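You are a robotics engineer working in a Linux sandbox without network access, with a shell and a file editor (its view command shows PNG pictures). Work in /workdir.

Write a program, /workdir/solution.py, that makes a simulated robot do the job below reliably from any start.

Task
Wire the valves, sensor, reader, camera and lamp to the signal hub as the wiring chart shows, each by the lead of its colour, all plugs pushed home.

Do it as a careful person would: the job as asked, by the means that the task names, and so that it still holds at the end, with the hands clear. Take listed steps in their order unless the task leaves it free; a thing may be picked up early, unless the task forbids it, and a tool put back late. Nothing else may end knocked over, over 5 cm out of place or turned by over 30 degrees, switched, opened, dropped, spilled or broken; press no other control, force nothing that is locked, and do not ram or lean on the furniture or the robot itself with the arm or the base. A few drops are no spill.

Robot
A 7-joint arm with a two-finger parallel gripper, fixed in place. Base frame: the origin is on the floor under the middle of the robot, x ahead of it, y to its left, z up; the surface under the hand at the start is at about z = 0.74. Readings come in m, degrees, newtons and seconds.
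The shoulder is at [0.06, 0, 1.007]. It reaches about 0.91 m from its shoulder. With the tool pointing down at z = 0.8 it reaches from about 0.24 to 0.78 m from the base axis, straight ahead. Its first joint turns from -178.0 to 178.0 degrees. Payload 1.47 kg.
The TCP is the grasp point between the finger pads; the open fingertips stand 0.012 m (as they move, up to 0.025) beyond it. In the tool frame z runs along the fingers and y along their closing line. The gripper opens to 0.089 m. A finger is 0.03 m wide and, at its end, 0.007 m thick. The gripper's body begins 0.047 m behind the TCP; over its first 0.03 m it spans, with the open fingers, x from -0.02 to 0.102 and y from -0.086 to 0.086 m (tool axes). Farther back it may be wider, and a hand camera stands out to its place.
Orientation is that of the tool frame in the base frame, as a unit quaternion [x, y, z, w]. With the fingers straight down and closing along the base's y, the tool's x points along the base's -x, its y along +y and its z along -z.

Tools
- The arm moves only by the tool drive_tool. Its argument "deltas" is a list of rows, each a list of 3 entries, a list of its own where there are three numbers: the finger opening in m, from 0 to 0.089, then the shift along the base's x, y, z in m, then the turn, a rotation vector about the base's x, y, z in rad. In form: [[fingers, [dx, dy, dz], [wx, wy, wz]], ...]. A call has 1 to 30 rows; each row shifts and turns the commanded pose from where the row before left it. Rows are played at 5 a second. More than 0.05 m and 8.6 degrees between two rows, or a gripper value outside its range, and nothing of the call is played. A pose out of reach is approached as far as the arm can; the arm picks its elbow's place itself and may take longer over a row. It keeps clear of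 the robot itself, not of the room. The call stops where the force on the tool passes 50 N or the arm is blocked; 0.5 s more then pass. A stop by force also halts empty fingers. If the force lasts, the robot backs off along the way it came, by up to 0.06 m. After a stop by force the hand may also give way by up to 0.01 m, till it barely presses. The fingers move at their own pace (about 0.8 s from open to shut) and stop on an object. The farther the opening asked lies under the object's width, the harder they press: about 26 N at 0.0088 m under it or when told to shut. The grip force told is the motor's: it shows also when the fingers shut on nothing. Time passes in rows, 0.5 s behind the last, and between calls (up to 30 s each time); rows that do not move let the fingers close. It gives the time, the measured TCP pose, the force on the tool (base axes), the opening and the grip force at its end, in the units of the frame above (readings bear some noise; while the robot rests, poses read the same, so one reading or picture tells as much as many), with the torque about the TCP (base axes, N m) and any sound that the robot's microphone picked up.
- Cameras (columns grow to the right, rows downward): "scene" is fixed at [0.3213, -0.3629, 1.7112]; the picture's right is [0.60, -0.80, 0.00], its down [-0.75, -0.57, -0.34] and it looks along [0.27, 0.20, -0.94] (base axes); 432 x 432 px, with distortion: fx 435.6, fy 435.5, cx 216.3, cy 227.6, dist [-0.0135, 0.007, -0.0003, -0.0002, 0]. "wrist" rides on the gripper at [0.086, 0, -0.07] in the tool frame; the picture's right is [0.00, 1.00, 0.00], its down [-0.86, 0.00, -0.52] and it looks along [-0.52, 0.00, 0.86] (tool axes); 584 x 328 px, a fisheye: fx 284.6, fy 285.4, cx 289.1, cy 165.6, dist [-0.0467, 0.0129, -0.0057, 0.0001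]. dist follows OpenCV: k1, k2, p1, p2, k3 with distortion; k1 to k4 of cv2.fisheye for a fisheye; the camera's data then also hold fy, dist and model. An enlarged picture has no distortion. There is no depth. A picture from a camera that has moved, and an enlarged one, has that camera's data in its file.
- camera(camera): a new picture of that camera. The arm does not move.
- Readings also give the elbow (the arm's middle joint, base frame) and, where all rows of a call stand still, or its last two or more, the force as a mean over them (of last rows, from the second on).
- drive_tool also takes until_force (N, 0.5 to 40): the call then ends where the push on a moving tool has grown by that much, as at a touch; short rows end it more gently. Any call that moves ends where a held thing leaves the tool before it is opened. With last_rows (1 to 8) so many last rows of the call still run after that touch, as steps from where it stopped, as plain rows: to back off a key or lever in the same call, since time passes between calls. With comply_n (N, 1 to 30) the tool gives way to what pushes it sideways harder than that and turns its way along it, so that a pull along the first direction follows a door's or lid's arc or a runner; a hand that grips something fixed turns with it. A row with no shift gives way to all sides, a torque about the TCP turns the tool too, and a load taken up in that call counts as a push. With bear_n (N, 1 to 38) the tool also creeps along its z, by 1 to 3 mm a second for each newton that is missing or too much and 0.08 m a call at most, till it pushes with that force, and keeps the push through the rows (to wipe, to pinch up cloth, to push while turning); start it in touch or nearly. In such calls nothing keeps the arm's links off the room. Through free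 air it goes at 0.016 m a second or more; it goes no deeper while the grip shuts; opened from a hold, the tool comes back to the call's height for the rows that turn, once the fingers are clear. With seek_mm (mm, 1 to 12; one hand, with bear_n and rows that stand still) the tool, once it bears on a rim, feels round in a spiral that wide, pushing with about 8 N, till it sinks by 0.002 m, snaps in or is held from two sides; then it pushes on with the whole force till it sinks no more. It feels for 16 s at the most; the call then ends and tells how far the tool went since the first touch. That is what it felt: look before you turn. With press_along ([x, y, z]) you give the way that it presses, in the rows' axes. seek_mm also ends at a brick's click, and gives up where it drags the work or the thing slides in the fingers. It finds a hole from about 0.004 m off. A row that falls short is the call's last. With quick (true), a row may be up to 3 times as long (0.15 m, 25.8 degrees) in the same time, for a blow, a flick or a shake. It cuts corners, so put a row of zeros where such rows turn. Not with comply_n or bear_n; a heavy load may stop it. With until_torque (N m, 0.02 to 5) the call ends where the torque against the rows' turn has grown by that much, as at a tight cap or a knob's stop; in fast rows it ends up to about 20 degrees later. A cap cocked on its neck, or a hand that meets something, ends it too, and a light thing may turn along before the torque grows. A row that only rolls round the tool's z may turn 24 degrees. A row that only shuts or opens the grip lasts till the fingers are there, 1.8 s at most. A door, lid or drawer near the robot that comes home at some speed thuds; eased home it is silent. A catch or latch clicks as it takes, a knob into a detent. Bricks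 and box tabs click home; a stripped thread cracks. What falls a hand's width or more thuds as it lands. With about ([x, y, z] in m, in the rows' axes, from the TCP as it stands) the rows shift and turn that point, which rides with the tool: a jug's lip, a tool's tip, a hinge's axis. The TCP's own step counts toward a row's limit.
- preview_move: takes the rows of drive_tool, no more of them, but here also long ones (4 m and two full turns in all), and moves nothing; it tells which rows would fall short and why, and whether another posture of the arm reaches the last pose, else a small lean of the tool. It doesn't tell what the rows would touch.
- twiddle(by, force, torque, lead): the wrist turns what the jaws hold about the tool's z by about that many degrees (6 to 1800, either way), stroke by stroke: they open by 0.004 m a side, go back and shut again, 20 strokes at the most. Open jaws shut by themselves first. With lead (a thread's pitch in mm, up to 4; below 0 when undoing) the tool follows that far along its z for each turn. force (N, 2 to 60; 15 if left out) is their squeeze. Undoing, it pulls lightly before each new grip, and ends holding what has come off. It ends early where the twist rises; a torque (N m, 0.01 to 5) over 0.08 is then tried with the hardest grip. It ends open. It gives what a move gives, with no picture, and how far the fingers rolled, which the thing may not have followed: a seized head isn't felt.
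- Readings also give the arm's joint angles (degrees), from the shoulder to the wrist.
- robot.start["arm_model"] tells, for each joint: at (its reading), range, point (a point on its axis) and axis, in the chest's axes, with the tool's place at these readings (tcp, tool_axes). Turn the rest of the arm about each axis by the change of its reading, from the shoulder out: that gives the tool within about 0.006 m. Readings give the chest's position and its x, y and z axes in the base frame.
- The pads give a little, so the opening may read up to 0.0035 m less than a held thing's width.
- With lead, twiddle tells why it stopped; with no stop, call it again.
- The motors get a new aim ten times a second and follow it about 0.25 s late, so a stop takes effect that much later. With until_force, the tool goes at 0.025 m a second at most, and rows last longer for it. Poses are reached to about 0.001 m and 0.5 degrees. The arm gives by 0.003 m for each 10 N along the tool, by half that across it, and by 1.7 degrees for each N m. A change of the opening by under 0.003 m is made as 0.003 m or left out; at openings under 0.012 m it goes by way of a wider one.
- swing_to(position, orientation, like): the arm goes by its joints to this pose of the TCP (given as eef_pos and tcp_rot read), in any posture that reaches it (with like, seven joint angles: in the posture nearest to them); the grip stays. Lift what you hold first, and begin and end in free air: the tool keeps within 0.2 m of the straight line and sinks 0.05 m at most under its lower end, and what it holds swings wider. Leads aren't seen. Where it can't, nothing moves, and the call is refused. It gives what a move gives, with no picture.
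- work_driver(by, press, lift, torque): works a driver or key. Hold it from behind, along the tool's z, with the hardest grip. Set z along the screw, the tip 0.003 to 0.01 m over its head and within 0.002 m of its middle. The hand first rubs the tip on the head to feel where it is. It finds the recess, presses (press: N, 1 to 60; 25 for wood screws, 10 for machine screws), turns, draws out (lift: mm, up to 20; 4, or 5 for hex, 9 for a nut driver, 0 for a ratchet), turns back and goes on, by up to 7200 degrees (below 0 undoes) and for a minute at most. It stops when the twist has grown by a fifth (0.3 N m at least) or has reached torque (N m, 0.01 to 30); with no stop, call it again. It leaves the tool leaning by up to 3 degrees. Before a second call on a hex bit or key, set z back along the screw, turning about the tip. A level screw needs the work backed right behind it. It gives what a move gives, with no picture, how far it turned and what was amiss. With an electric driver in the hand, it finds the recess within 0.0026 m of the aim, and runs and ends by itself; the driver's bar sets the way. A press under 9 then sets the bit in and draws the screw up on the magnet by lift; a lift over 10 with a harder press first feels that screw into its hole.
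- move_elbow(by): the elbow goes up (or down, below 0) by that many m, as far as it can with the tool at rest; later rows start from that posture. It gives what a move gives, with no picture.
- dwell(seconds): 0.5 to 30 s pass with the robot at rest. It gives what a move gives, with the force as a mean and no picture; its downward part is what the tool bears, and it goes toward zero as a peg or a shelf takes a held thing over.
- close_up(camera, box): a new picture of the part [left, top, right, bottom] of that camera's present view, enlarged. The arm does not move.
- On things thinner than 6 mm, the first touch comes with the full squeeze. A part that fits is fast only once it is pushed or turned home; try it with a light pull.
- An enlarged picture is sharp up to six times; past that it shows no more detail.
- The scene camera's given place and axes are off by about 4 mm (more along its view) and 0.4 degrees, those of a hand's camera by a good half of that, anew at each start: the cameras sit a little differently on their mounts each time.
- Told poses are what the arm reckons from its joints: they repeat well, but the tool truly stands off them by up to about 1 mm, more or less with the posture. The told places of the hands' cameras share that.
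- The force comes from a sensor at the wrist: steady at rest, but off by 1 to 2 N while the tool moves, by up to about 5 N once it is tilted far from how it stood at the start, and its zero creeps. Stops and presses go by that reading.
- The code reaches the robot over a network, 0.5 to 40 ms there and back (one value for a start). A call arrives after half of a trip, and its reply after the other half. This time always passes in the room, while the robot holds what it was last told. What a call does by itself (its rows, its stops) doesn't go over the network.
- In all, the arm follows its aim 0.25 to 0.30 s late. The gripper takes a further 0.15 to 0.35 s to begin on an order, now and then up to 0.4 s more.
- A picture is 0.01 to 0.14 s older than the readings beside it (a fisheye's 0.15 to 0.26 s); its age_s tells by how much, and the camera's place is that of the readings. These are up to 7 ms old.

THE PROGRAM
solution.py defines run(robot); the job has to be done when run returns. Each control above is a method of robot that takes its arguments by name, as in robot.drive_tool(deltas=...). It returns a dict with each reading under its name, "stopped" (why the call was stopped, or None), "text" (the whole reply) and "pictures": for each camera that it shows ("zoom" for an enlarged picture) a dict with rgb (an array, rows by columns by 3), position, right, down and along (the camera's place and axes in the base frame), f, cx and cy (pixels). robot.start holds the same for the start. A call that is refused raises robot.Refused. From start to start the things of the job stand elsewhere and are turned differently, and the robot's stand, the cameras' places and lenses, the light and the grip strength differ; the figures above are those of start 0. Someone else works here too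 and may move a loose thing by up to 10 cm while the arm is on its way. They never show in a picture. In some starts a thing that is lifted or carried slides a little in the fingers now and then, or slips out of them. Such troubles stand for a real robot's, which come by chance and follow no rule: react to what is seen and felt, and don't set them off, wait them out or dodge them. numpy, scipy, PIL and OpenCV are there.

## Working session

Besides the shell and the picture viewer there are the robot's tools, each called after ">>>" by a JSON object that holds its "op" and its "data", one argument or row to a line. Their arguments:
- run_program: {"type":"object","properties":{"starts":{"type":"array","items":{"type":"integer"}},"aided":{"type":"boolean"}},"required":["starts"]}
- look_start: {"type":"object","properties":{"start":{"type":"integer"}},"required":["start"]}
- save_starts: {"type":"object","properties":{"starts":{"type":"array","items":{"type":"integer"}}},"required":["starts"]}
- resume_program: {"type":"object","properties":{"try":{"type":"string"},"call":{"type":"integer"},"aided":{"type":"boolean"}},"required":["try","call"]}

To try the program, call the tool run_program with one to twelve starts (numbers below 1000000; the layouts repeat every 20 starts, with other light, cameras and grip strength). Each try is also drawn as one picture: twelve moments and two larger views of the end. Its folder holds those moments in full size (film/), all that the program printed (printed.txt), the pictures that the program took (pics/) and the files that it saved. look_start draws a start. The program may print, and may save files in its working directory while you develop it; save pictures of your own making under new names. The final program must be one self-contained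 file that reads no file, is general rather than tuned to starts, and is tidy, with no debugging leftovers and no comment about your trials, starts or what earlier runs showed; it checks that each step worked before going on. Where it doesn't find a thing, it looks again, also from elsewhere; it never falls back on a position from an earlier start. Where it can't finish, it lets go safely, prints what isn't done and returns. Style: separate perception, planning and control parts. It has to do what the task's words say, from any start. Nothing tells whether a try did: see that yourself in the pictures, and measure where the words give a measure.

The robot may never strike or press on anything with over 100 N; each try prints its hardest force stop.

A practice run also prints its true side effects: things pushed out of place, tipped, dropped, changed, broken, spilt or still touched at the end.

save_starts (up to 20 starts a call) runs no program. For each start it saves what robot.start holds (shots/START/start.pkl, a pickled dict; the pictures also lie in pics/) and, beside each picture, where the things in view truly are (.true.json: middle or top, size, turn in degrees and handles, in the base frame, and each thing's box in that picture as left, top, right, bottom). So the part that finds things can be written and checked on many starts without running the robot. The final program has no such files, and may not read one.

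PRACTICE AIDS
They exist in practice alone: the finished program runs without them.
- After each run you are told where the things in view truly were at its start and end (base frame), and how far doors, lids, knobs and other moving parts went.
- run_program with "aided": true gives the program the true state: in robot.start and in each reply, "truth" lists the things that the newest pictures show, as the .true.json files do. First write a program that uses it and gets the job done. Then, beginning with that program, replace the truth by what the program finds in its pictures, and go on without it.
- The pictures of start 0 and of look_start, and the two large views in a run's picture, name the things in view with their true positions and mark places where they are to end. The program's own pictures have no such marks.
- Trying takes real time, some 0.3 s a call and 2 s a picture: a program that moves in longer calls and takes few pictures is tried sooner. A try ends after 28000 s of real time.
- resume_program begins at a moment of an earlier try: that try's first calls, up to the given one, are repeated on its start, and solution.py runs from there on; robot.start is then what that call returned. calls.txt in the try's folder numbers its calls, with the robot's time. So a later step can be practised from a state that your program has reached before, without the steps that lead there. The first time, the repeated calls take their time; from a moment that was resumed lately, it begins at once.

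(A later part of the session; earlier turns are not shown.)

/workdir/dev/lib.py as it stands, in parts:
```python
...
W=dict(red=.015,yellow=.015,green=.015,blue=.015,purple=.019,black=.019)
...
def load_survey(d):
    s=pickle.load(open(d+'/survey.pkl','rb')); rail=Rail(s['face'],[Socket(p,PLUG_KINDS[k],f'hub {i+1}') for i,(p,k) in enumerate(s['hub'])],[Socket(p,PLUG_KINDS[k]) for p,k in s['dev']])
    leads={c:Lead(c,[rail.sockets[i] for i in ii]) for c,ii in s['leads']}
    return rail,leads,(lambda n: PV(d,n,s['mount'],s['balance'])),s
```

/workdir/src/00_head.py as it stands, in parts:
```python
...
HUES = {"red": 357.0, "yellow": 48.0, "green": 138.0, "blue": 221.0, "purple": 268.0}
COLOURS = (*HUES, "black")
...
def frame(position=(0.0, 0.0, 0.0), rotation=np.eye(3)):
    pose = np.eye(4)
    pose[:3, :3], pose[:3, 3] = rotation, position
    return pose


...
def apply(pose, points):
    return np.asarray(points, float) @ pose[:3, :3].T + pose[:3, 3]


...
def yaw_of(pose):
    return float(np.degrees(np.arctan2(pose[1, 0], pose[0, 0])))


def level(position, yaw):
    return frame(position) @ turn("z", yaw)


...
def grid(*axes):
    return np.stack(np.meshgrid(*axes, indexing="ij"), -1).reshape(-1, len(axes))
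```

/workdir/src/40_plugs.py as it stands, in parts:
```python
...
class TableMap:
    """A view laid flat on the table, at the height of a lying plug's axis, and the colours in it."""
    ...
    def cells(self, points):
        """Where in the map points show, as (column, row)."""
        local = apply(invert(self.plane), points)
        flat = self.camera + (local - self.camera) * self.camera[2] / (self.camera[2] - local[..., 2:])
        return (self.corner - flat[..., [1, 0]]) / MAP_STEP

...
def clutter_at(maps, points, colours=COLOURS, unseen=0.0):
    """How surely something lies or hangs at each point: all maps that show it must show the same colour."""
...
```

View /workdir/runs/011_start5/film.png

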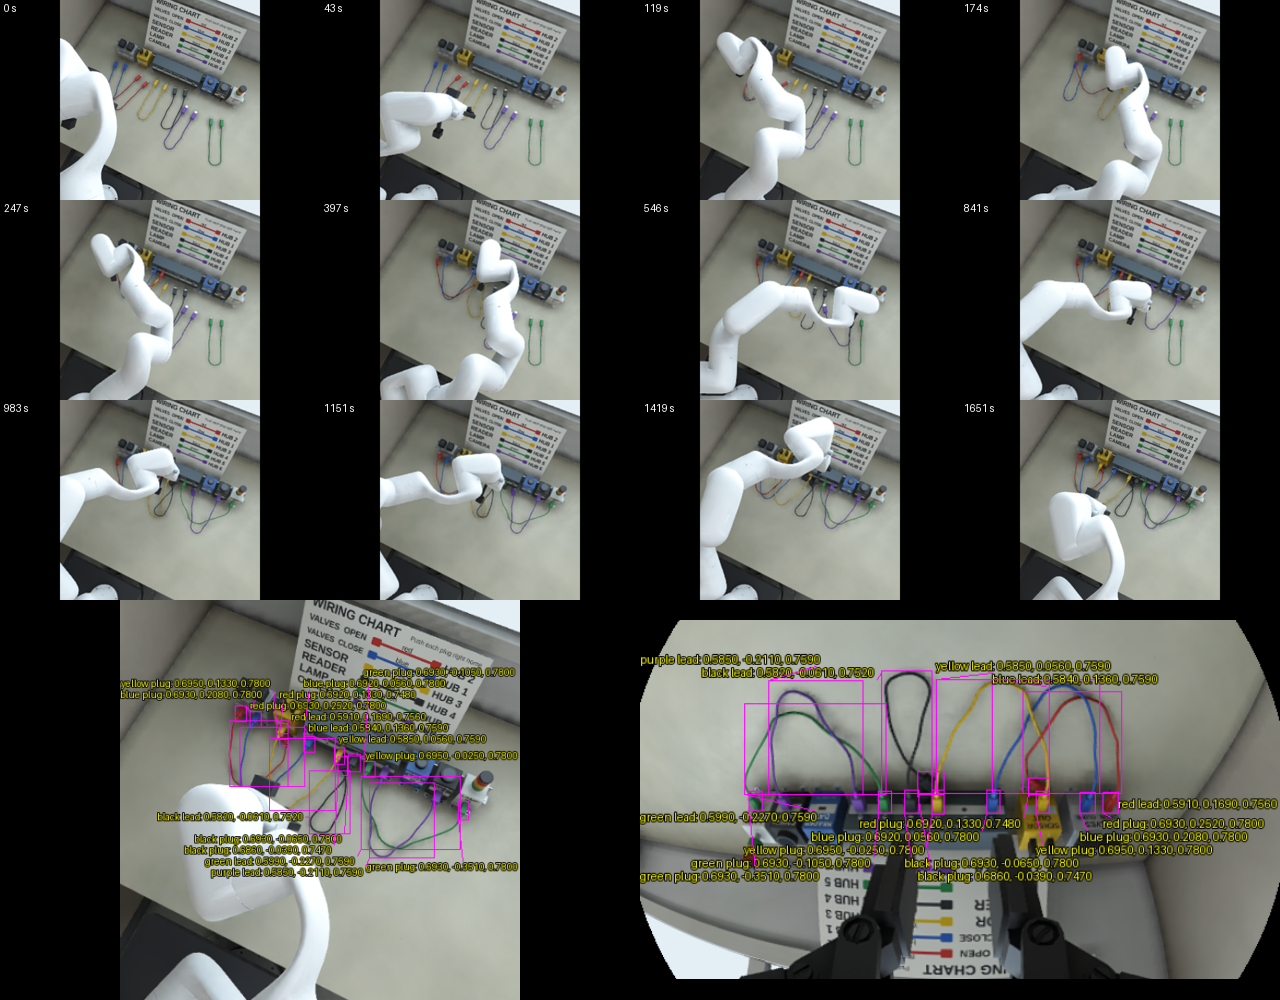

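```bash
cd /workdir && python dev/over.py 011_start0 011_start2 | cut -c1-190 | awk '{k=$0; sub(/^#[0-9]+ [a-z]+ [0-9]+s/,"",k); if (k!=p) print; p=k}'
```

```text
===== 011_start0
 ~ ~ ~
#29 red 144s ~ [610,43,747 y-16] g2.65 t0.25 [617,21,747 y-11] g- t1.50 TOW
#55 red 223s [611,73,747 y0] g0.35 IN:dev push <snap>
#83 red 308s [604,18,747 y-48] g0.35 IN:hub 2 push <snap>
#109 blue 396s [676,118,747 y7] g0.26 IN:hub 1 push <snap>
#139 blue 472s [669,172,747 y23] g1.05 t0.24 IN:dev push <snap>
#166 yellow 549s [659,-15,747 y-3] g2.29 t1.63 [656,-67,747 y-2] g0.46 IN:hub 3 pushX push <snap> STOP[stopped in row 2: it san]
#207 yellow 686s [659,-14,747 y-1] g2.13 t1.61 IN:dev STOP[stopped in row 6: the fo] !plug was lost or held back on its way.
#225 yellow 786s [678,1,747 y17] g2.51 t1.71 TOW ~ !a finger came down on something beside yellow plug.
#239 yellow 854s [677,2,747 y18] g2.33 t1.71 IN:dev !a finger came down on something beside yellow plug.
#251 yellow 901s [678,2,747 y18] g2.45 t1.73 IN:dev !a finger came down on something beside yellow plug.
#263 yellow 945s [678,2,747 y18] g2.47 t1.74 TOW <pop> STOP[stopped in row 3: the fo] !plug was lost or held back on its way.
#278 yellow 1027s [681,2,747 y13] g2.66 t1.76 IN:dev !a finger came down on something beside yellow plug.
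#290 purple 1071s [605,-237,747 y-6] g0.67 IN:hub 6 push <snap>
#316 purple 1169s ~ [607,-316,747 y-51] g- t0.15 TOW
#335 purple 1242s [578,-357,747 y-64] g- t0.23 TOW
#352 purple 1304s [525,-378,747 y-73] g- t0.23 TOW
#369 purple 1347s [444,-400,747 y-94] g- t0.20 TOW
#386 purple 1386s [496,-391,747 y-81] g- t0.25 TOW
#403 purple 1428s [436,-383,747 y-81] g- t0.13 TOW
#420 black 1475s ~ [631,-156,747 y4] g1.46 t0.10 [624,-104,747 y2] g1.69 t0.10 TOW
#445 black 1541s [631,-156,747 y-0] g1.79 t0.10 [624,-104,747 y2] g1.69 t0.10 TOW
#468 black 1607s [632,-157,747 y-0] g1.79 t0.10 [624,-104,747 y1] g1.69 t0.11 IN:dev push <snap>
#502 black 1693s [626,-102,747 y17] g1.50 t0.10 TOW
#519 black 1741s [637,-102,747 y33] g0.63 IN:hub 4 push <snap>
#545 green 1801s [660,-359,747 y14] g0.44 IN:hub 5 push <snap>
#571 green 1880s [673,-419,747 y-42] g1.31 t0.31 TOW
#588 green 1924s ~ [622,-437,747 y-58] g- t0.14 TOW
#607 green 1971s ~ [644,-389,747 y-34] g1.35 t0.18 IN:dev push <snap> <pop> pushX STOP[stopped in row 1: the fo] !plug was lost or held back on its way. ~
#680 red 2139s [683,-26,747 y-12] g2.04 t1.77 IN:hub 2 !a finger came down on something beside red plug.
#692 red 2170s [683,-26,747 y-12] g- t3.00 TOW !fingers did not shut on red plug alone.
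#706 red 2221s [681,-25,748 y-11] g2.02 t1.76 IN:hub 2 !a finger came down on something beside red plug.
#718 red 2256s [681,-25,749 y-11] g2.00 t1.76 IN:hub 2 !a finger came down on something beside red plug.
#730 red 2298s [683,-27,747 y-15] g2.04 t1.76 IN:hub 2 !a finger came down on something beside red plug.
#742 red 2330s [681,-25,749 y-15] g1.85 t1.72 TOW !a finger came down on something beside red plug.
#754 red 2371s [682,-24,749 y-15] g1.82 t1.72 IN:hub 2 !a finger came down on something beside red plug.
#766 blue 2410s [699,-2,762 y-16] g1.92 t1.84 IN:hub 1 push <snap>
#792 yellow 2506s !yellow plug is not where it seemed to be.
#800 yellow 2523s [685,12,747 y17] g- t- !there is no room to take a yellow plug.
#808 yellow 2543s !yellow plug is not where it seemed to be.
#816 yellow 2565s [684,12,748 y17] g- t- !there is no room to take a yellow plug.
#824 yellow 2586s ~ [684,13,747 y17] g- t- !there is no room to take a yellow plug.
#834 yellow 2622s [684,12,747 y17] g- t- !there is no room to take a yellow plug.
#842 yellow 2645s [685,12,747 y17] g- t- !there is no room to take a yellow plug.
#850 purple 2667s [584,-310,747 y-34] g2.59 t1.65 IN:dev !fingers did not shut on purple plug alone.
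#864 purple 2726s [584,-309,747 y-33] g2.59 t1.69 IN:dev pushX push STOP[stopped in row 2: it san]X push STOP[stopped in row 2: it san] <snap> <pop> push <snap> <pop> <pop> ~
#962 red 3090s [674,7,747 y-0] g2.22 t1.71 IN:hub 2 STOP[stopped in row 3: the fo] STOP[stopped in row 2: the fo] !plug was lost or held back on its way.
#979 red 3141s [661,-11,747 y-15] g1.80 t1.70 IN:hub 2 !a finger came down on something beside red plug.
#991 red 3170s [658,-7,748 y-13] g1.84 t1.70 IN:hub 2 !a finger came down on something beside red plug.
#1003 red 3201s [655,-7,748 y-14] g1.78 t1.67 TOW
#1020 red 3263s [627,-35,747 y-17] g0.59 IN:hub 2 push <snap>
#1046 yellow 3348s [698,29,747 y14] g- t1.86 TOW <pop> !a finger came down on something beside yellow plug.
#1058 yellow 3385s [696,32,747 y16] g- t2.00 TOW
#1076 yellow 3467s ~ [690,47,747 y27] g3.11 t1.94 IN:dev !a finger came down on something beside yellow plug.
#1090 yellow 3516s [689,45,749 y26] g2.24 t1.91 IN:dev !a finger came down on something beside yellow plug.
#1102 yellow 3551s [691,45,747 y26] g- t2.02 TOW !a finger came down on something beside yellow plug.
#1114 yellow 3583s [691,46,747 y26] g- t2.00 TOW !a finger came down on something beside yellow plug.
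#1126 yellow 3614s [692,45,747 y26] g- t2.04 TOW !a finger came down on something beside yellow plug. ~
Not done: the blue plug into hub 1, the yellow plug into the yellow lead's device, the black plug into the black lead's device, the green plug into hub 5, the green plug into the green lead'
END 3693 s real
===== 011_start2
 ~ ~ ~
#29 red 132s ~ [579,221,748 y-8] g1.12 t0.21 [572,169,748 y-8] g0.41 IN:hub 2 push <snap>
#63 red 234s [582,229,748 y27] g2.59 t0.39 TOW
#80 red 290s ~ [606,233,748 y45] g- t0.85 TOW
#99 red 366s ~ ~ [636,235,751 y37] g1.89 t0.57 IN:dev ~ push <snap>
#132 yellow 476s [677,164,748 y7] g0.42 IN:dev pushX pushX pushX STOP[stopped in row 1: the fo] !plug was lost or held back on its way.
#182 yellow 728s [689,110,748 y-16] g1.98 t1.60 [694,241,748 y6] g- t1.39 TOW
#207 yellow 835s [679,116,748 y-7] g1.72 t1.60 [648,214,748 y5] g0.31 IN:dev pushX pushX pushX STOP[stopped in row 1: the fo] !plug was lost or held back on its way.
#258 yellow 1108s !yellow plug is not where it seemed to be.
#266 yellow 1125s [679,115,748 y-13] g1.69 t1.60 [695,232,748 y3] g- t0.51 TOW
#289 yellow 1216s [669,121,748 y-7] g1.71 t1.60 [648,204,748 y2] g0.29 IN:dev pushX pushX pushX !yellow plug did not go into yellow lead's device.
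#341 yellow 1409s [653,128,748 y-14] g1.76 t1.60 [650,203,748 y0] g0.29 t0.10 IN:dev pushX pushX pushX STOP[stopped in row 1: the fo] !plug was lost or held back on its way.
#393 blue 1594s [685,275,748 y26] g- t0.79 [658,318,748 y29] g1.04 t0.11 TOW
#416 blue 1657s [661,274,748 y4] g0.39 IN:hub 1 push <snap>
#443 blue 1725s ~ [635,384,748 y65] g- t0.32 TOW
#462 blue 1780s [642,410,748 y67] g- t0.16 TOW
#479 blue 1826s [610,424,748 y75] g- t0.15 TOW
#496 blue 1870s [571,413,748 y78] g- t0.21 TOW
#513 blue 1911s [596,395,748 y60] g- t0.31 TOW
#530 purple 1953s [625,-136,748 y-4] g1.23 t0.22 [629,-83,748 y-4] g0.46 IN:hub 6 push <snap>
#562 purple 2029s [627,-140,748 y-18] g1.18 t0.18 TOW
#579 purple 2075s ~ [621,-180,748 y-41] g1.54 t0.51 IN:dev push <snap> ~
#609 black 2178s [612,-8,748 y-4] g0.73 IN:dev push <snap>
#635 black 2273s [616,50,748 y38] g1.84 t0.11 TOW
#652 black 2348s [629,48,748 y44] g0.91 t0.11 IN:hub 4 push <snap>
#678 green 2455s [664,-196,748 y2] g1.44 t0.32 [666,-247,748 y1] g1.10 t0.15 TOW
#701 green 2535s [664,-196,748 y1] g1.68 t0.29 [643,-279,748 y-4] g1.10 t0.16 IN:dev push <snap>
#734 green 2640s [664,-196,748 y1] g1.51 t0.29 TOW
#751 green 2698s [666,-194,748 y21] g0.60 IN:hub 5 push <snap> ~
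#803 yellow 2867s [660,124,748 y-15] g1.71 t1.60 [677,239,748 y4] g0.29 t0.10 IN:dev pushX pushX pushX STOP[stopped in row 1: the fo] !plug was lost or held back on its way.
#855 yellow 3033s !yellow plug is not where it seemed to be.
#863 yellow 3046s [664,122,748 y-19] g1.77 t1.60 [694,235,748 y-0] g0.38 t0.10 TOW
#886 yellow 3104s [653,129,748 y-19] g1.70 t1.60 [648,236,748 y-0] g0.31 IN:dev pushX pushX pushX !yellow plug did not go into yellow lead's device.
#936 yellow 3288s [650,133,748 y-21] g1.73 t1.60 [648,237,748 y-2] g0.33 t0.10 IN:dev pushX pushX pushX !yellow plug did not go into yellow lead's device.
#991 yellow 3525s [651,134,748 y-22] g1.72 t1.60 [650,237,748 y-4] g0.32 t0.10 IN:dev pushX pushX pushX !yellow plug did not go into yellow lead's device.
#1041 yellow 3749s !yellow plug is not where it seemed to be.
#1049 blue 3764s ~ [560,387,748 y65] g- t0.37 TOW
#1068 blue 3831s [526,391,748 y69] g- t0.26 TOW
#1085 blue 3890s [563,381,748 y58] g- t0.42 TOW
#1102 blue 3943s [525,390,748 y69] g- t0.25 TOW
#1119 blue 3992s [557,378,748 y57] g- t0.57 TOW
#1136 blue 4047s [538,386,748 y63] g- t0.43 TOW
#1153 blue 4100s ~ ~ !blue plug is not where it seemed to be. ~
#1191 yellow 4188s [652,136,748 y-18] g1.75 t1.60 [650,238,748 y-4] g0.32 t0.10 IN:dev pushX pushX pushX !yellow plug did not go into yellow lead's device.
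#1243 yellow 4374s [657,137,748 y-21] g1.69 t1.60 [653,238,748 y-5] g0.32 t0.10 TOW
#1266 yellow 4442s [640,149,748 y-13] g1.70 t1.60 [640,238,748 y0] g0.31 IN:dev pushX pushX pushX !yellow plug did not go into yellow lead's device.
#1319 yellow 4677s !yellow plug is not where it seemed to be.
#1351 blue 4736s [586,361,750 y41] g1.49 t0.25 IN:dev push <snap> ~ ~
Not done: the yellow plug into the yellow lead's device, the yellow plug into hub 3.
END 4909 s real
```

```bash
cd /workdir && cat > dev/part.sh <<'E'
#!/bin/bash
# part.sh run from to [width]
awk -v a=$2 -v b=$3 '/^    #[0-9]+ /{n=substr($1,2)+0} n>=a && n<=b' /workdir/runs/$1/printed.txt | sed -e 's/, \[0.00[0-9]0, 0.00[0-9]*, 0.00[0-9]*, [0-9.]*, [0-9.]*, [0-9.]*\].* = / = /' -e 's/ cpu[0-9.]*$//' -e 's/ p-\?0.0 r-\?0.0//g' -e 's/ j\[[^]]*\]//' -e 's/drive_tool //' -e 's/ [0-9.]*s t=[0-9.]*//' -e 's/^    //' -e "s/{} //" | cut -c1-${4:-200}
E
chmod +x dev/part.sh; dev/part.sh 011_start1 123 158 220
```

```text
#123 4 (662.4,2.3,837.8 y-0.2 p-11.8 r0.4) F[ 0.61  0.02 -0.23] o30.1 
#124 close_up 0 {'box': [185, 12, 399, 226]} 1.6s TRUE (672,4,747 y-2 t90) (681,-48,747 y0 t90)
  fit_lying_plug[[pic122], (687.5,2.8,747.3 y0.0), yellow, 0.7398] = [(686.3,1.8,747.3 y-1.9), 0.8477]
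  fit_lying_plug[[pic120, pic122, pic124], (686.3,1.8,747.3 y-1.9), yellow, 0.7398] = [(685.1,2.5,749.4 y-1.2 p0.9 r0.6), 0.7306]
  find_plugs yellow [[0.9990, (687.5,2.8,747.3 y0.0)], [0.9893, (694.5,-50.2,747.3 y0.0)]]
  fit_lying_plug[[pic122], (687.5,2.8,747.3 y0.0), yellow, 0.7398] = [(686.3,1.8,747.3 y-1.9), 0.8477]
  fit_lying_plug[[pic122], (694.5,-50.2,747.3 y0.0), yellow, 0.7398] = [(694.9,-50.4,747.3 y-0.7), 0.5948]
  inspect = yellow@(685.1,2.5,749.4 y-1.2 p0.9 r0.6)
  plan_grip[yellow@(685.1,2.5,749.4 y-1.2 p0.9 r0.6), the yellow lead's device] = Grip((648.8,3.3,770.4 y-1.2 p-15.0 r-0.0) o27.0 t15.0 c0.36)
> plug_in [yellow@(685.1,2.5,749.4 y-1.2 p0.9 r0.6), Grip((648.8,3.3,770.4 y-1.2 p-15.0 r-0.0) o27.0 t15.0 c0.36), the yellow lead's device] [440s]
> take [yellow, (685.1,2.5,749.4 y-1.2 p0.9 r0.6), Grip((648.8,3.3,770.4 y-1.2 p-15.0 r-0.0) o27.0 t15.0 c0.36)] [440s]
#125 3 (634.9,4.3,818.4 y-1.1 p-15.1 r-0.2) F[-0.4  0.  -0.4] o26.9 
#126 6 {'until_force': 4.0} (644.7,2.6,792.2 y-1.2 p-15.2 r-0.2) F[ 0.4 -0.6 -0.1] o26.9 
#127 8 {'until_force': 3.0} (647.8,3.8,770.0 y-1.1 p-15.1 r-0.2) F[-0.2 -0.3  0. ] o26.9 
#128 3 (647.7,3.7,770.1 y-1.1 p-15.1 r-0.2) F[-0.15 -0.3   0.11] o15.4 
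  take = (-30.8,0.0,29.7 y180.0 p-16.0 r180.0)
> carry [yellow, (-30.8,0.0,29.7 y180.0 p-16.0 r180.0), the yellow lead's device] [451s]
#129 9 {'until_force': 6.0} (637.3,82.3,827.5 y0.1 p-15.9 r0.2) F[-0.1 -0.4 -0.4] o15.4 
> insert [yellow, (-30.8,0.0,29.7 y180.0 p-16.0 r180.0), the yellow lead's device] [465s]
> aim [yellow, (-30.8,0.0,29.7 y180.0 p-16.0 r180.0), the yellow lead's device] [465s]
#130 2 {'until_force': 6.0} (636.7,81.8,791.1 y0.1 p-15.9 r0.2) F[ 0.1 -0.3 -0.3] o15.4 
#131 1 (636.6,81.8,791.1 y0.1 p-15.9 r0.2) F[ 0.16 -0.34 -0.25] o15.4 
#132 close_up 0 {'box': [220, 182, 366, 328]} 2.0s TRUE (661,82,769 y0 t91) (681,-47,747 y-13 t90)
  best_fit[pic132, (674.3,82.0,770.9 y0.1 p0.1 r0.2), yellow = [(674.5,82.7,771.3 y0.1 p0.3 r0.2), 0.1791]
  best_fit[pic132, (674.3,82.0,770.9 y0.1 p0.1 r0.2), yellow = [(674.4,82.9,777.0 y0.1 p3.0 r0.2), 0.3393]
  aim = [(-32.5,1.0,23.9 y-179.9 p-18.9 r179.9), (709.4,82.1,779.7 y0.0)]
> push_home [yellow, (-32.5,1.0,23.9 y-179.9 p-18.9 r179.9), (709.4,82.1,779.7 y0.0), 0.0000] [475s]
#133 2 (644.3,80.2,792.2 y0.2 p-19.0 r-0.3) F[-0.2 -0.1  0. ] o15.4 
#134 2 (648.5,81.9,791.6 y0.2 p-18.9 r-0.3) F[ 0.2 -0.4 -0.2] o15.4 
#135 3 (653.5,81.5,791.9 y0.2 p-18.9 r-0.3) F[ 0.1 -0.5 -0.2] o15.4 
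#136 12 {'bear_n': 22.0} (657.0,81.9,789.0 y0.2 p-18.1 r-0.5) F[-19.7   -2.01   3.94] o15.4 
#137 3 (656.7,81.0,789.4 y0.3 p-18.2 r-0.2) F[-9.18  0.02 -2.21] o15.4 
#138 3 (656.5,81.0,789.6 y0.2 p-18.6 r-0.3) F[-6.24  0.15 -2.03] o15.4 
#139 3 (656.3,80.9,790.8 y0.1 p-18.9 r-0.1) F[-2.8  -0.39 -1.01] o15.4 
  push_home = False
> withdraw [yellow, (-32.5,1.0,23.9 y-179.9 p-18.9 r179.9)] [495s]
#140 1 {'until_force': 20.0} (650.7,80.7,792.3 y0.1 p-19.2 r-0.1) F[-0.4 -0.3 -0.4] o15.4 
> aim [yellow, (-32.5,1.0,23.9 y-179.9 p-18.9 r179.9), the yellow lead's device] [497s]
#141 1 {'until_force': 6.0} (635.1,80.8,782.2 y0.1 p-18.6 r-0.1) F[-0.1 -0.5 -0.3] o15.4 
#142 1 (635.3,80.9,782.6 y0.0 p-18.6 r-0.1) F[-0.13 -0.35 -0.32] o15.4 
#143 close_up 0 {'box': [220, 178, 370, 328]} 1.8s TRUE (661,81,763 y0 t97) (680,-46,747 y-15 t90)
  best_fit[pic143, (673.7,81.8,770.3 y-0.1 p0.2 r-0.1), yellow = [(673.7,81.8,770.3 y-0.1 p0.3 r-0.2), 0.1770]
  best_fit[pic143, (673.7,81.8,770.3 y-0.1 p0.2 r-0.1), yellow = [(673.9,81.9,774.0 y-0.1 p3.7 r-0.2), 0.3741]
  aim = [(-33.8,1.1,20.5 y-179.9 p-22.3 r179.9), (709.4,82.0,779.8 y0.0)]
> push_home [yellow, (-33.8,1.1,20.5 y-179.9 p-22.3 r179.9), (709.4,82.0,779.8 y0.0), 0.0030] [505s]
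#144 2 (643.5,80.9,785.9 y-0.1 p-22.4 r0.0) F[-0.2 -0.3 -0.2] o15.4 
#145 2 (648.5,81.3,785.7 y-0.1 p-22.4 r0.0) F[-0.2 -0.3 -0.4] o15.4 
#146 2 (653.7,80.8,785.9 y-0.1 p-22.4 r0.0) F[-0.3 -0.6 -0.3] o15.4 
#147 2 {'bear_n': 22.0, 'seek_mm': 3} (655.6,79.4,782.0 y0.7 p-22.3 r-0.5) F[-8.12 -0.14  0.13] o14.7 the tool went since the first touch: [-0.0001, -0.0021, -0.003]
#148 3 (655.4,79.2,781.6 y0.2 p-22.1 r0.1) F[-3.54  0.41  0.02] o14.7 
  push_home = False
> withdraw [yellow, (-33.8,1.1,20.5 y-179.9 p-22.3 r179.9)] [554s]
#149 1 {'until_force': 20.0} (650.2,77.4,783.0 y-0.0 p-22.5 r0.1) F[-0.3 -0.3 -0.1] o14.7 
> aim [yellow, (-33.8,1.1,20.5 y-179.9 p-22.3 r179.9), the yellow lead's device] [556s]
#150 1 {'until_force': 6.0} (635.3,80.9,776.3 y-0.0 p-22.0 r0.1) F[-0.5  0.2 -0.2] o14.7 
#151 1 (635.3,81.4,776.4 y-0.0 p-22.0 r0.1) F[-0.25 -0.16 -0.14] o14.7 
#152 close_up 0 {'box': [220, 178, 370, 328]} 1.9s TRUE (662,82,758 y0 t100) (680,-46,747 y-15 t90)
  best_fit[pic152, (674.3,82.5,770.1 y-0.1 p0.3 r0.1), yellow = [(674.6,82.8,771.5 y-0.1 p0.3 r0.1), 0.3726]
  best_fit[pic152, (674.3,82.5,770.1 y-0.1 p0.3 r0.1), yellow = [(673.6,82.7,771.7 y-0.1 p-0.4 r0.0), 0.3797]
  aim = [(-34.5,1.4,19.3 y-179.9 p-22.3 r179.9), (709.4,82.2,779.9 y0.0)]
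> push_home [yellow, (-34.5,1.4,19.3 y-179.9 p-22.3 r179.9), (709.4,82.2,779.9 y0.0), 0.0060] [564s]
#153 3 (643.0,80.5,784.3 y0.1 p-22.5 r-0.0) F[-0.6 -0.1 -0.3] o14.7 
#154 3 (647.9,80.9,784.5 y0.1 p-22.5 r-0.0) F[-0.4 -0.3 -0.5] o14.7 
#155 3 (653.5,80.3,784.3 y0.1 p-22.5 r-0.0) F[-0.4 -0.5 -0.2] o14.7 
#156 2 {'bear_n': 22.0, 'seek_mm': 6} (655.8,79.9,790.1 y1.1 p-22.1 r0.1) F[-7.99 -0.09 -0.24] o14.7 the tool went since the first touch: [-0.0002, -0.0011, 0.0064]
#157 3 (655.6,77.2,790.0 y0.4 p-22.1 r0.1) F[-6.13  1.75 -0.68] o14.7 
#158 3 (655.5,76.9,790.2 y0.3 p-22.1 r0.1) F[-3.59  0.77 -1.  ] o14.7 
  push_home = False
> withdraw [yellow, (-34.5,1.4,19.3 y-179.9 p-22.3 r179.9)] [632s]
```

```bash
cd /workdir && dev/part.sh 011_start1 404 412 200 | grep -v "^#[0-9]* [0-9]"; dev/part.sh 011_start1 567 575 200 | grep -v "^#[0-9]* [0-9]";  dev/part.sh 011_start1 683 691 200 | grep -v "^#[0-9]* [0-9]"; dev/part.sh 011_start5 206 214 200 | grep -v "^#[0-9]* [0-9]"; cat > dev/pics.py <<'E'
import sys,cv2,numpy as np
# pics.py size cols run:n,n,n run:n ...
S,C=int(sys.argv[1]),int(sys.argv[2]); ims=[]
for a in sys.argv[3:]:
    r,ns=a.split(':')
    for n in ns.split(','):
        im=cv2.imread(f'/workdir/runs/{r}/p{int(n):04d}.png'); im=np.clip(255*(im/255.)**.75,0,255).astype(np.uint8)
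        h=im.shape[0]*S//im.shape[1]; im=cv2.resize(im,(S,h),interpolation=cv2.INTER_AREA); im=np.pad(im,((0,S-h),(0,0),(0,0)))
        cv2.putText(im,f'{r[-7:]} {n}',(3,14),0,.45,(255,0,255),1); ims.append(im)
while len(ims)%C: ims.append(ims[0]*0)
cv2.imwrite('/workdir/dev/a.png',np.vstack([np.hstack(ims[i:i+C]) for i in range(0,len(ims),C)]))
E
python dev/pics.py 330 5 011_start1:132,143,408,410,412,571,573,575,687,689,691 011_start5:210,212,214
```

```text
#404 close_up 0 {'box': [228, 76, 356, 204]} 1.6s TRUE (648,196,747 y34 t90) (693,5,781 y0 t88)
  best_fit[pic404, (709.5,4.1,779.8 y0.0), blue = [(709.7,4.6,780.0 y-0.0 p1.1 r0.1), 0.8657]
  plug_at = (709.7,4.6,780.0 y-0.0 p1.1 r0.1)
> advance [blue] [1684s]
> find [blue] [1684s]
#406 camera 0 1.4s TRUE (648,196,747 y34 t90) (693,5,781 y0 t88)
  find_plugs blue [[0.5955, (705.5,-20.9,747.3 y0.0)]]
  find = TableMap
  pairings[blue, Rail] = [[(705.5,-20.9,747.3 y0.0), the blue lead's device]]
> inspect [blue, (705.5,-20.9,747.3 y0.0), the blue lead's device, TableMap] [1687s]
#408 close_up 0 {'box': [90, 22, 244, 176]} 1.5s TRUE (648,196,747 y34 t90) (693,5,781 y0 t88)
#410 close_up 0 {'box': [217, 25, 363, 171]} 1.6s TRUE (648,196,747 y34 t90) (693,5,781 y0 t88)
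#412 close_up 0 {'box': [184, 12, 400, 228]} 1.8s TRUE (648,196,747 y34 t90) (693,5,781 y0 t88)
  fit_lying_plug[[pic410], (705.5,-20.9,747.3 y0.0), blue, 0.7398] = [(705.5,-20.9,747.3 y0.0), 0.0000]
  fit_lying_plug[[pic408, pic410, pic412], (705.5,-20.9,747.3 y0.0), blue, 0.7398] = [(705.6,-21.1,747.3 y-0.3), 0.0004]
Setback: the blue plug is not where it seemed to be.
> advance [blue] [1696s]
> find [blue] [1696s]
Setback: a finger came down on something beside the purple plug.
> advance [black] [2097s]
> find [black] [2097s]
#569 camera 0 1.6s TRUE (637,-171,747 y-15 t90) (627,-189,747 y-12 t90)
  find_plugs black [[0.6675, (630.3,-158.4,747.3 y102.0)], [0.5758, (600.2,-176.2,747.3 y126.0)], [0.4685, (647.6,-200.9,747.3 y-60.0)], [0.4679, (600.8,-160.1,747.3 y-18.0)]]
  find = TableMap
  pairings[black, Rail] = [[(600.2,-176.2,747.3 y126.0), the black lead's device], [(630.3,-158.4,747.3 y102.0), hub 4]]
> inspect [black, (600.2,-176.2,747.3 y126.0), the black lead's device, TableMap] [2101s]
#571 close_up 0 {'box': [102, 55, 248, 201]} 1.8s TRUE (637,-171,747 y-15 t90) (627,-189,747 y-12 t90)
#573 close_up 0 {'box': [217, 24, 363, 170]} 1.6s TRUE (637,-171,747 y-15 t90) (627,-189,747 y-12 t90)
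#575 close_up 0 {'box': [198, 46, 380, 228]} 1.6s TRUE (637,-171,747 y-15 t90) (627,-189,747 y-12 t90)
  fit_lying_plug[[pic573], (600.2,-176.2,747.3 y126.0), black, 0.7398] = [(607.1,-177.6,747.3 y116.6), 0.2963]
  fit_lying_plug[[pic571, pic573, pic575], (607.1,-177.6,747.3 y116.6), black, 0.7398] = [(614.5,-180.5,747.3 y109.0), 0.2364]
Setback: the black plug is not where it seemed to be.
> advance [black] [2111s]
> find [black] [2111s]
#683 close_up 0 {'box': [228, 78, 356, 206]} 2.0s TRUE (569,-321,747 y17 t90) (693,-401,780 y0 t89)
  best_fit[pic683, (709.8,-402.1,779.8 y0.0), green = [(710.4,-401.7,779.6 y-0.1 p0.5 r0.0), 0.9851]
  plug_at = (710.4,-401.7,779.6 y-0.1 p0.5 r0.0)
> advance [green] [2450s]
> find [green] [2450s]
#685 camera 0 1.9s TRUE (569,-321,747 y17 t90) (693,-401,780 y0 t89)
  find_plugs green [[0.6367, (598.7,-321.1,747.3 y0.0)], [0.6148, (582.9,-317.2,747.3 y18.0)]]
  find = TableMap
  pairings[green, Rail] = [[(598.7,-321.1,747.3 y0.0), hub 5]]
> inspect [green, (598.7,-321.1,747.3 y0.0), hub 5, TableMap] [2454s]
#687 close_up 0 {'box': [114, 76, 256, 218]} 2.0s TRUE (569,-321,747 y17 t90) (693,-401,780 y0 t89)
#689 close_up 0 {'box': [216, 24, 362, 170]} 1.9s TRUE (569,-321,747 y17 t90) (693,-401,780 y0 t89)
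#691 close_up 0 {'box': [184, 12, 400, 228]} 1.9s TRUE (569,-321,747 y17 t90) (693,-401,780 y0 t89)
  fit_lying_plug[[pic689], (598.7,-321.1,747.3 y0.0), green, 0.7398] = [(598.4,-318.3,747.3 y5.3), 0.2158]
  fit_lying_plug[[pic687, pic689, pic691], (598.4,-318.3,747.3 y5.3), green, 0.7398] = [(596.3,-317.1,745.1 y6.7 p9.4 r-0.7), 0.2342]
Setback: the green plug is not where it seemed to be.
> advance [green] [2466s]
> find [green] [2466s]
#206 close_up 0 {'box': [224, 76, 354, 206]} 2.0s TRUE (653,29,747 y-4 t90) (695,-25,780 y0 t89)
  best_fit[pic206, (709.3,-26.1,779.9 y0.0), yellow = [(709.4,-25.9,780.7 y0.2 p-0.4 r0.0), 0.9412]
  plug_at = (709.4,-25.9,780.7 y0.2 p-0.4 r0.0)
> advance [yellow] [688s]
> find [yellow] [688s]
#208 camera 0 2.0s TRUE (653,29,747 y-4 t90) (695,-25,780 y0 t89)
  find_plugs yellow [[0.7689, (674.9,23.7,747.4 y-12.0)], [0.6597, (703.3,-35.0,747.4 y0.0)]]
  find = TableMap
  pairings[yellow, Rail] = [[(674.9,23.7,747.4 y-12.0), the yellow lead's device]]
> inspect [yellow, (674.9,23.7,747.4 y-12.0), the yellow lead's device, TableMap] [692s]
#210 close_up 0 {'box': [335, 22, 491, 178]} 2.3s TRUE (653,29,747 y-4 t90) (695,-25,780 y0 t89)
#212 close_up 0 {'box': [214, 21, 362, 169]} 2.3s TRUE (653,29,747 y-4 t90) (695,-25,780 y0 t89)
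#214 close_up 0 {'box': [180, 11, 398, 229]} 2.0s TRUE (653,29,747 y-4 t90) (695,-25,780 y0 t89)
  fit_lying_plug[[pic212], (674.9,23.7,747.4 y-12.0), yellow, 0.7399] = [(680.0,25.9,747.4 y-4.4), 0.3333]
  fit_lying_plug[[pic210, pic212, pic214], (680.0,25.9,747.4 y-4.4), yellow, 0.7399] = [(678.5,24.7,747.4 y-7.0), 0.3333]
Setback: the yellow plug is not where it seemed to be.
> advance [yellow] [706s]
> find [yellow] [706s]
```

View /workdir/dev/a.png

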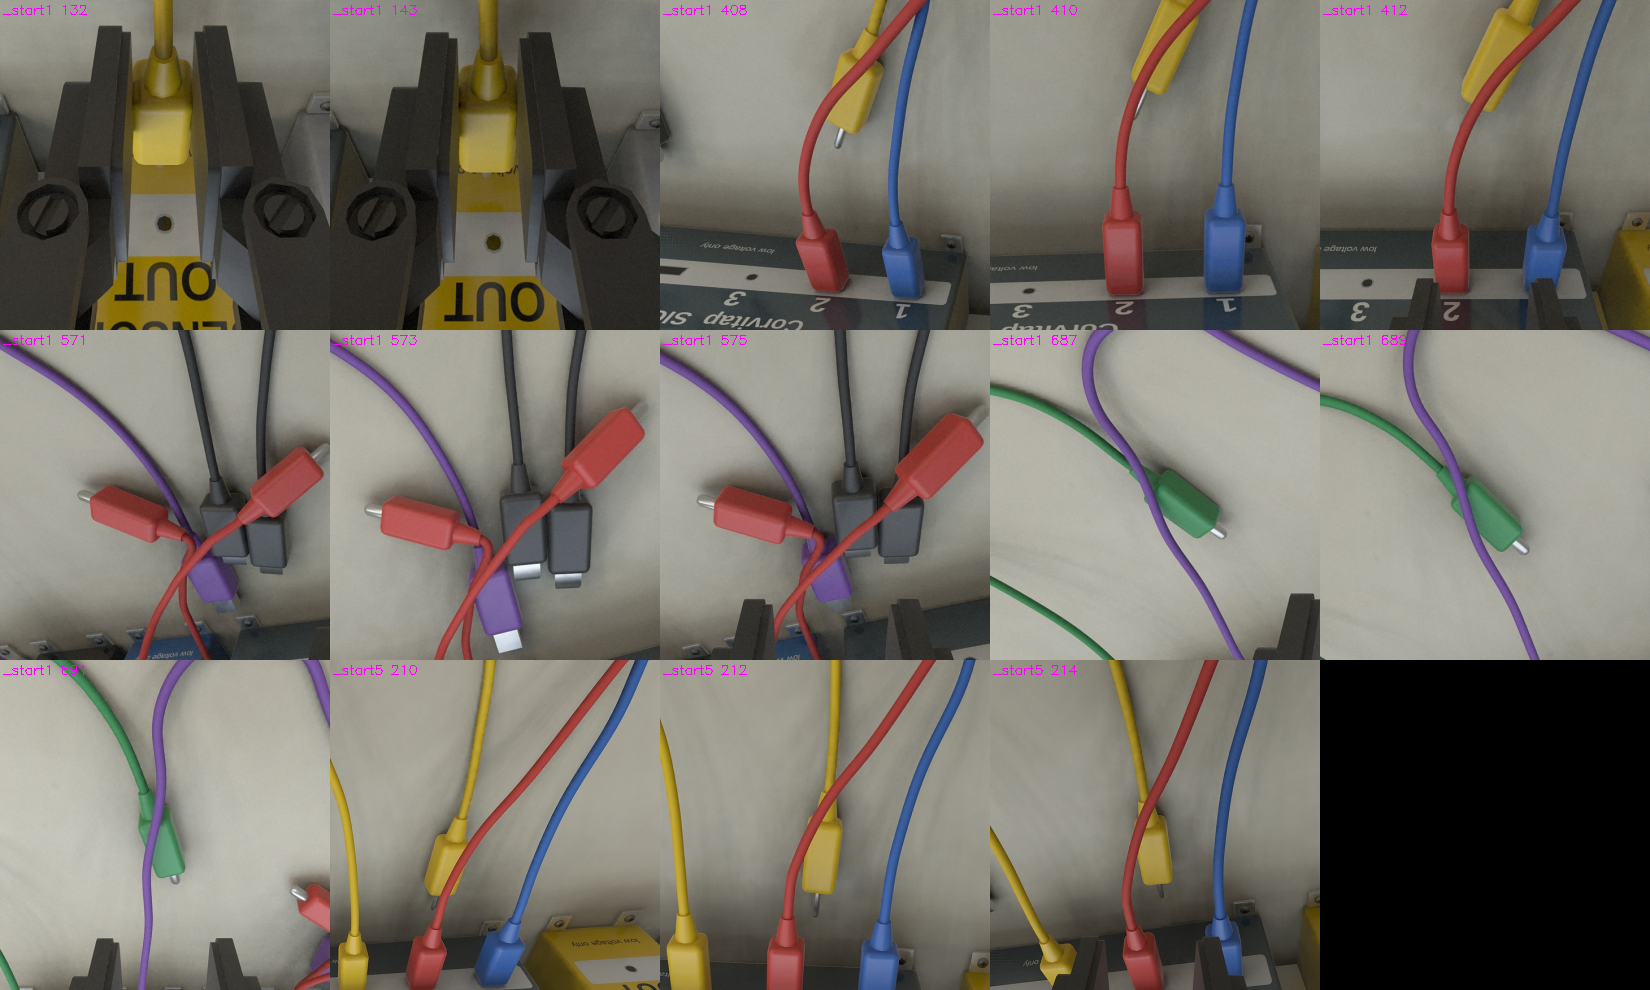

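```bash
cd /workdir/dev && cat > t13.py <<'E'
from lib import *
import re
def pose(x,y,z,yaw=0,p=0,r=0): return frame(np.array([x,y,z])/1e3,Rotation.from_euler('ZYX',[yaw,p,r],degrees=True).as_matrix())
def parse(t): return pose(*map(float,re.findall(r'-?[\d.]+',t)))
def inspections(run):
    d='../runs/'+run; out=[]; pics=None
    for l in open(d+'/printed.txt'):
        m=re.match(r'  fit_lying_plug\[\[pic(\d+), pic(\d+), pic(\d+)\]',l)
        if m: pics=[int(x) for x in m.groups()]
        m=re.match(r'  inspect = (\w+)@\((.*?)\)',l)
        if m: out.append((pics,m[1],parse(m[2])))
    return out
if __name__=='__main__':
  ims=[]
  for run,n in (('011_start1',631),('011_start5',262),('011_start5',352),('011_start2',686),('011_start2',39)):
    rail,leads,V,s=load_survey('../runs/'+run)
    pics,c,p=min(inspections(run),key=lambda e:abs(e[0][2]-n))
    maps=[TableMap(V(k),rail) for k in pics]
    ground=level((*p[:2,3],rail.table),yaw_of(p)); pts=grid(np.arange(-.045,0,.002),np.arange(-.021,.0211,.001),np.arange(.014,.045,.002))
    res={}
    for col in COLOURS:
        v=clutter_at(maps,apply(ground,pts),[col]); 
        if col==c: v=v*(abs(pts[:,1])>W[c]/2+.003)
        if v.sum()>3: res[col]=(round(float(v.sum())),(pts*v[:,None]).sum(0)/v.sum()*1e3)
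    print(run,pics,c,res)
    row=[]
    for m in maps[1:]:
        cx,cy=m.cells(apply(p,(-.025,0,0))).astype(int); sl=np.s_[cy-45:cy+45,cx-45:cx+45]
        L=np.stack([np.max([m.likeness[k] for k in HUES if k!=c],0),m.likeness[c] if c!='black' else 0*m.seen,m.likeness['black']],-1)*255
        row+=[cv2.resize(x[sl],(270,270),interpolation=cv2.INTER_NEAREST) for x in (m.rgb,L)]
    ims.append(np.hstack(row))
  cv2.imwrite('a.png',np.clip(np.vstack(ims),0,255)[...,::-1].astype(np.uint8))
E
python t13.py
```

```text
011_start1 [631, 633, 635] green {'purple': (235, array([-21.9115,  -3.5765,  21.8831])), 'black': (7, array([-26.7228,   1.616 ,  23.2977]))}
011_start5 [260, 262, 264] purple {}
011_start5 [348, 350, 352] black {}
011_start2 [682, 684, 686] green {'purple': (258, array([-19.8064,  16.6507,  35.6231])), 'black': (8, array([-27.2949,   9.2527,  20.7036]))}
011_start2 [35, 37, 39] red {}
```

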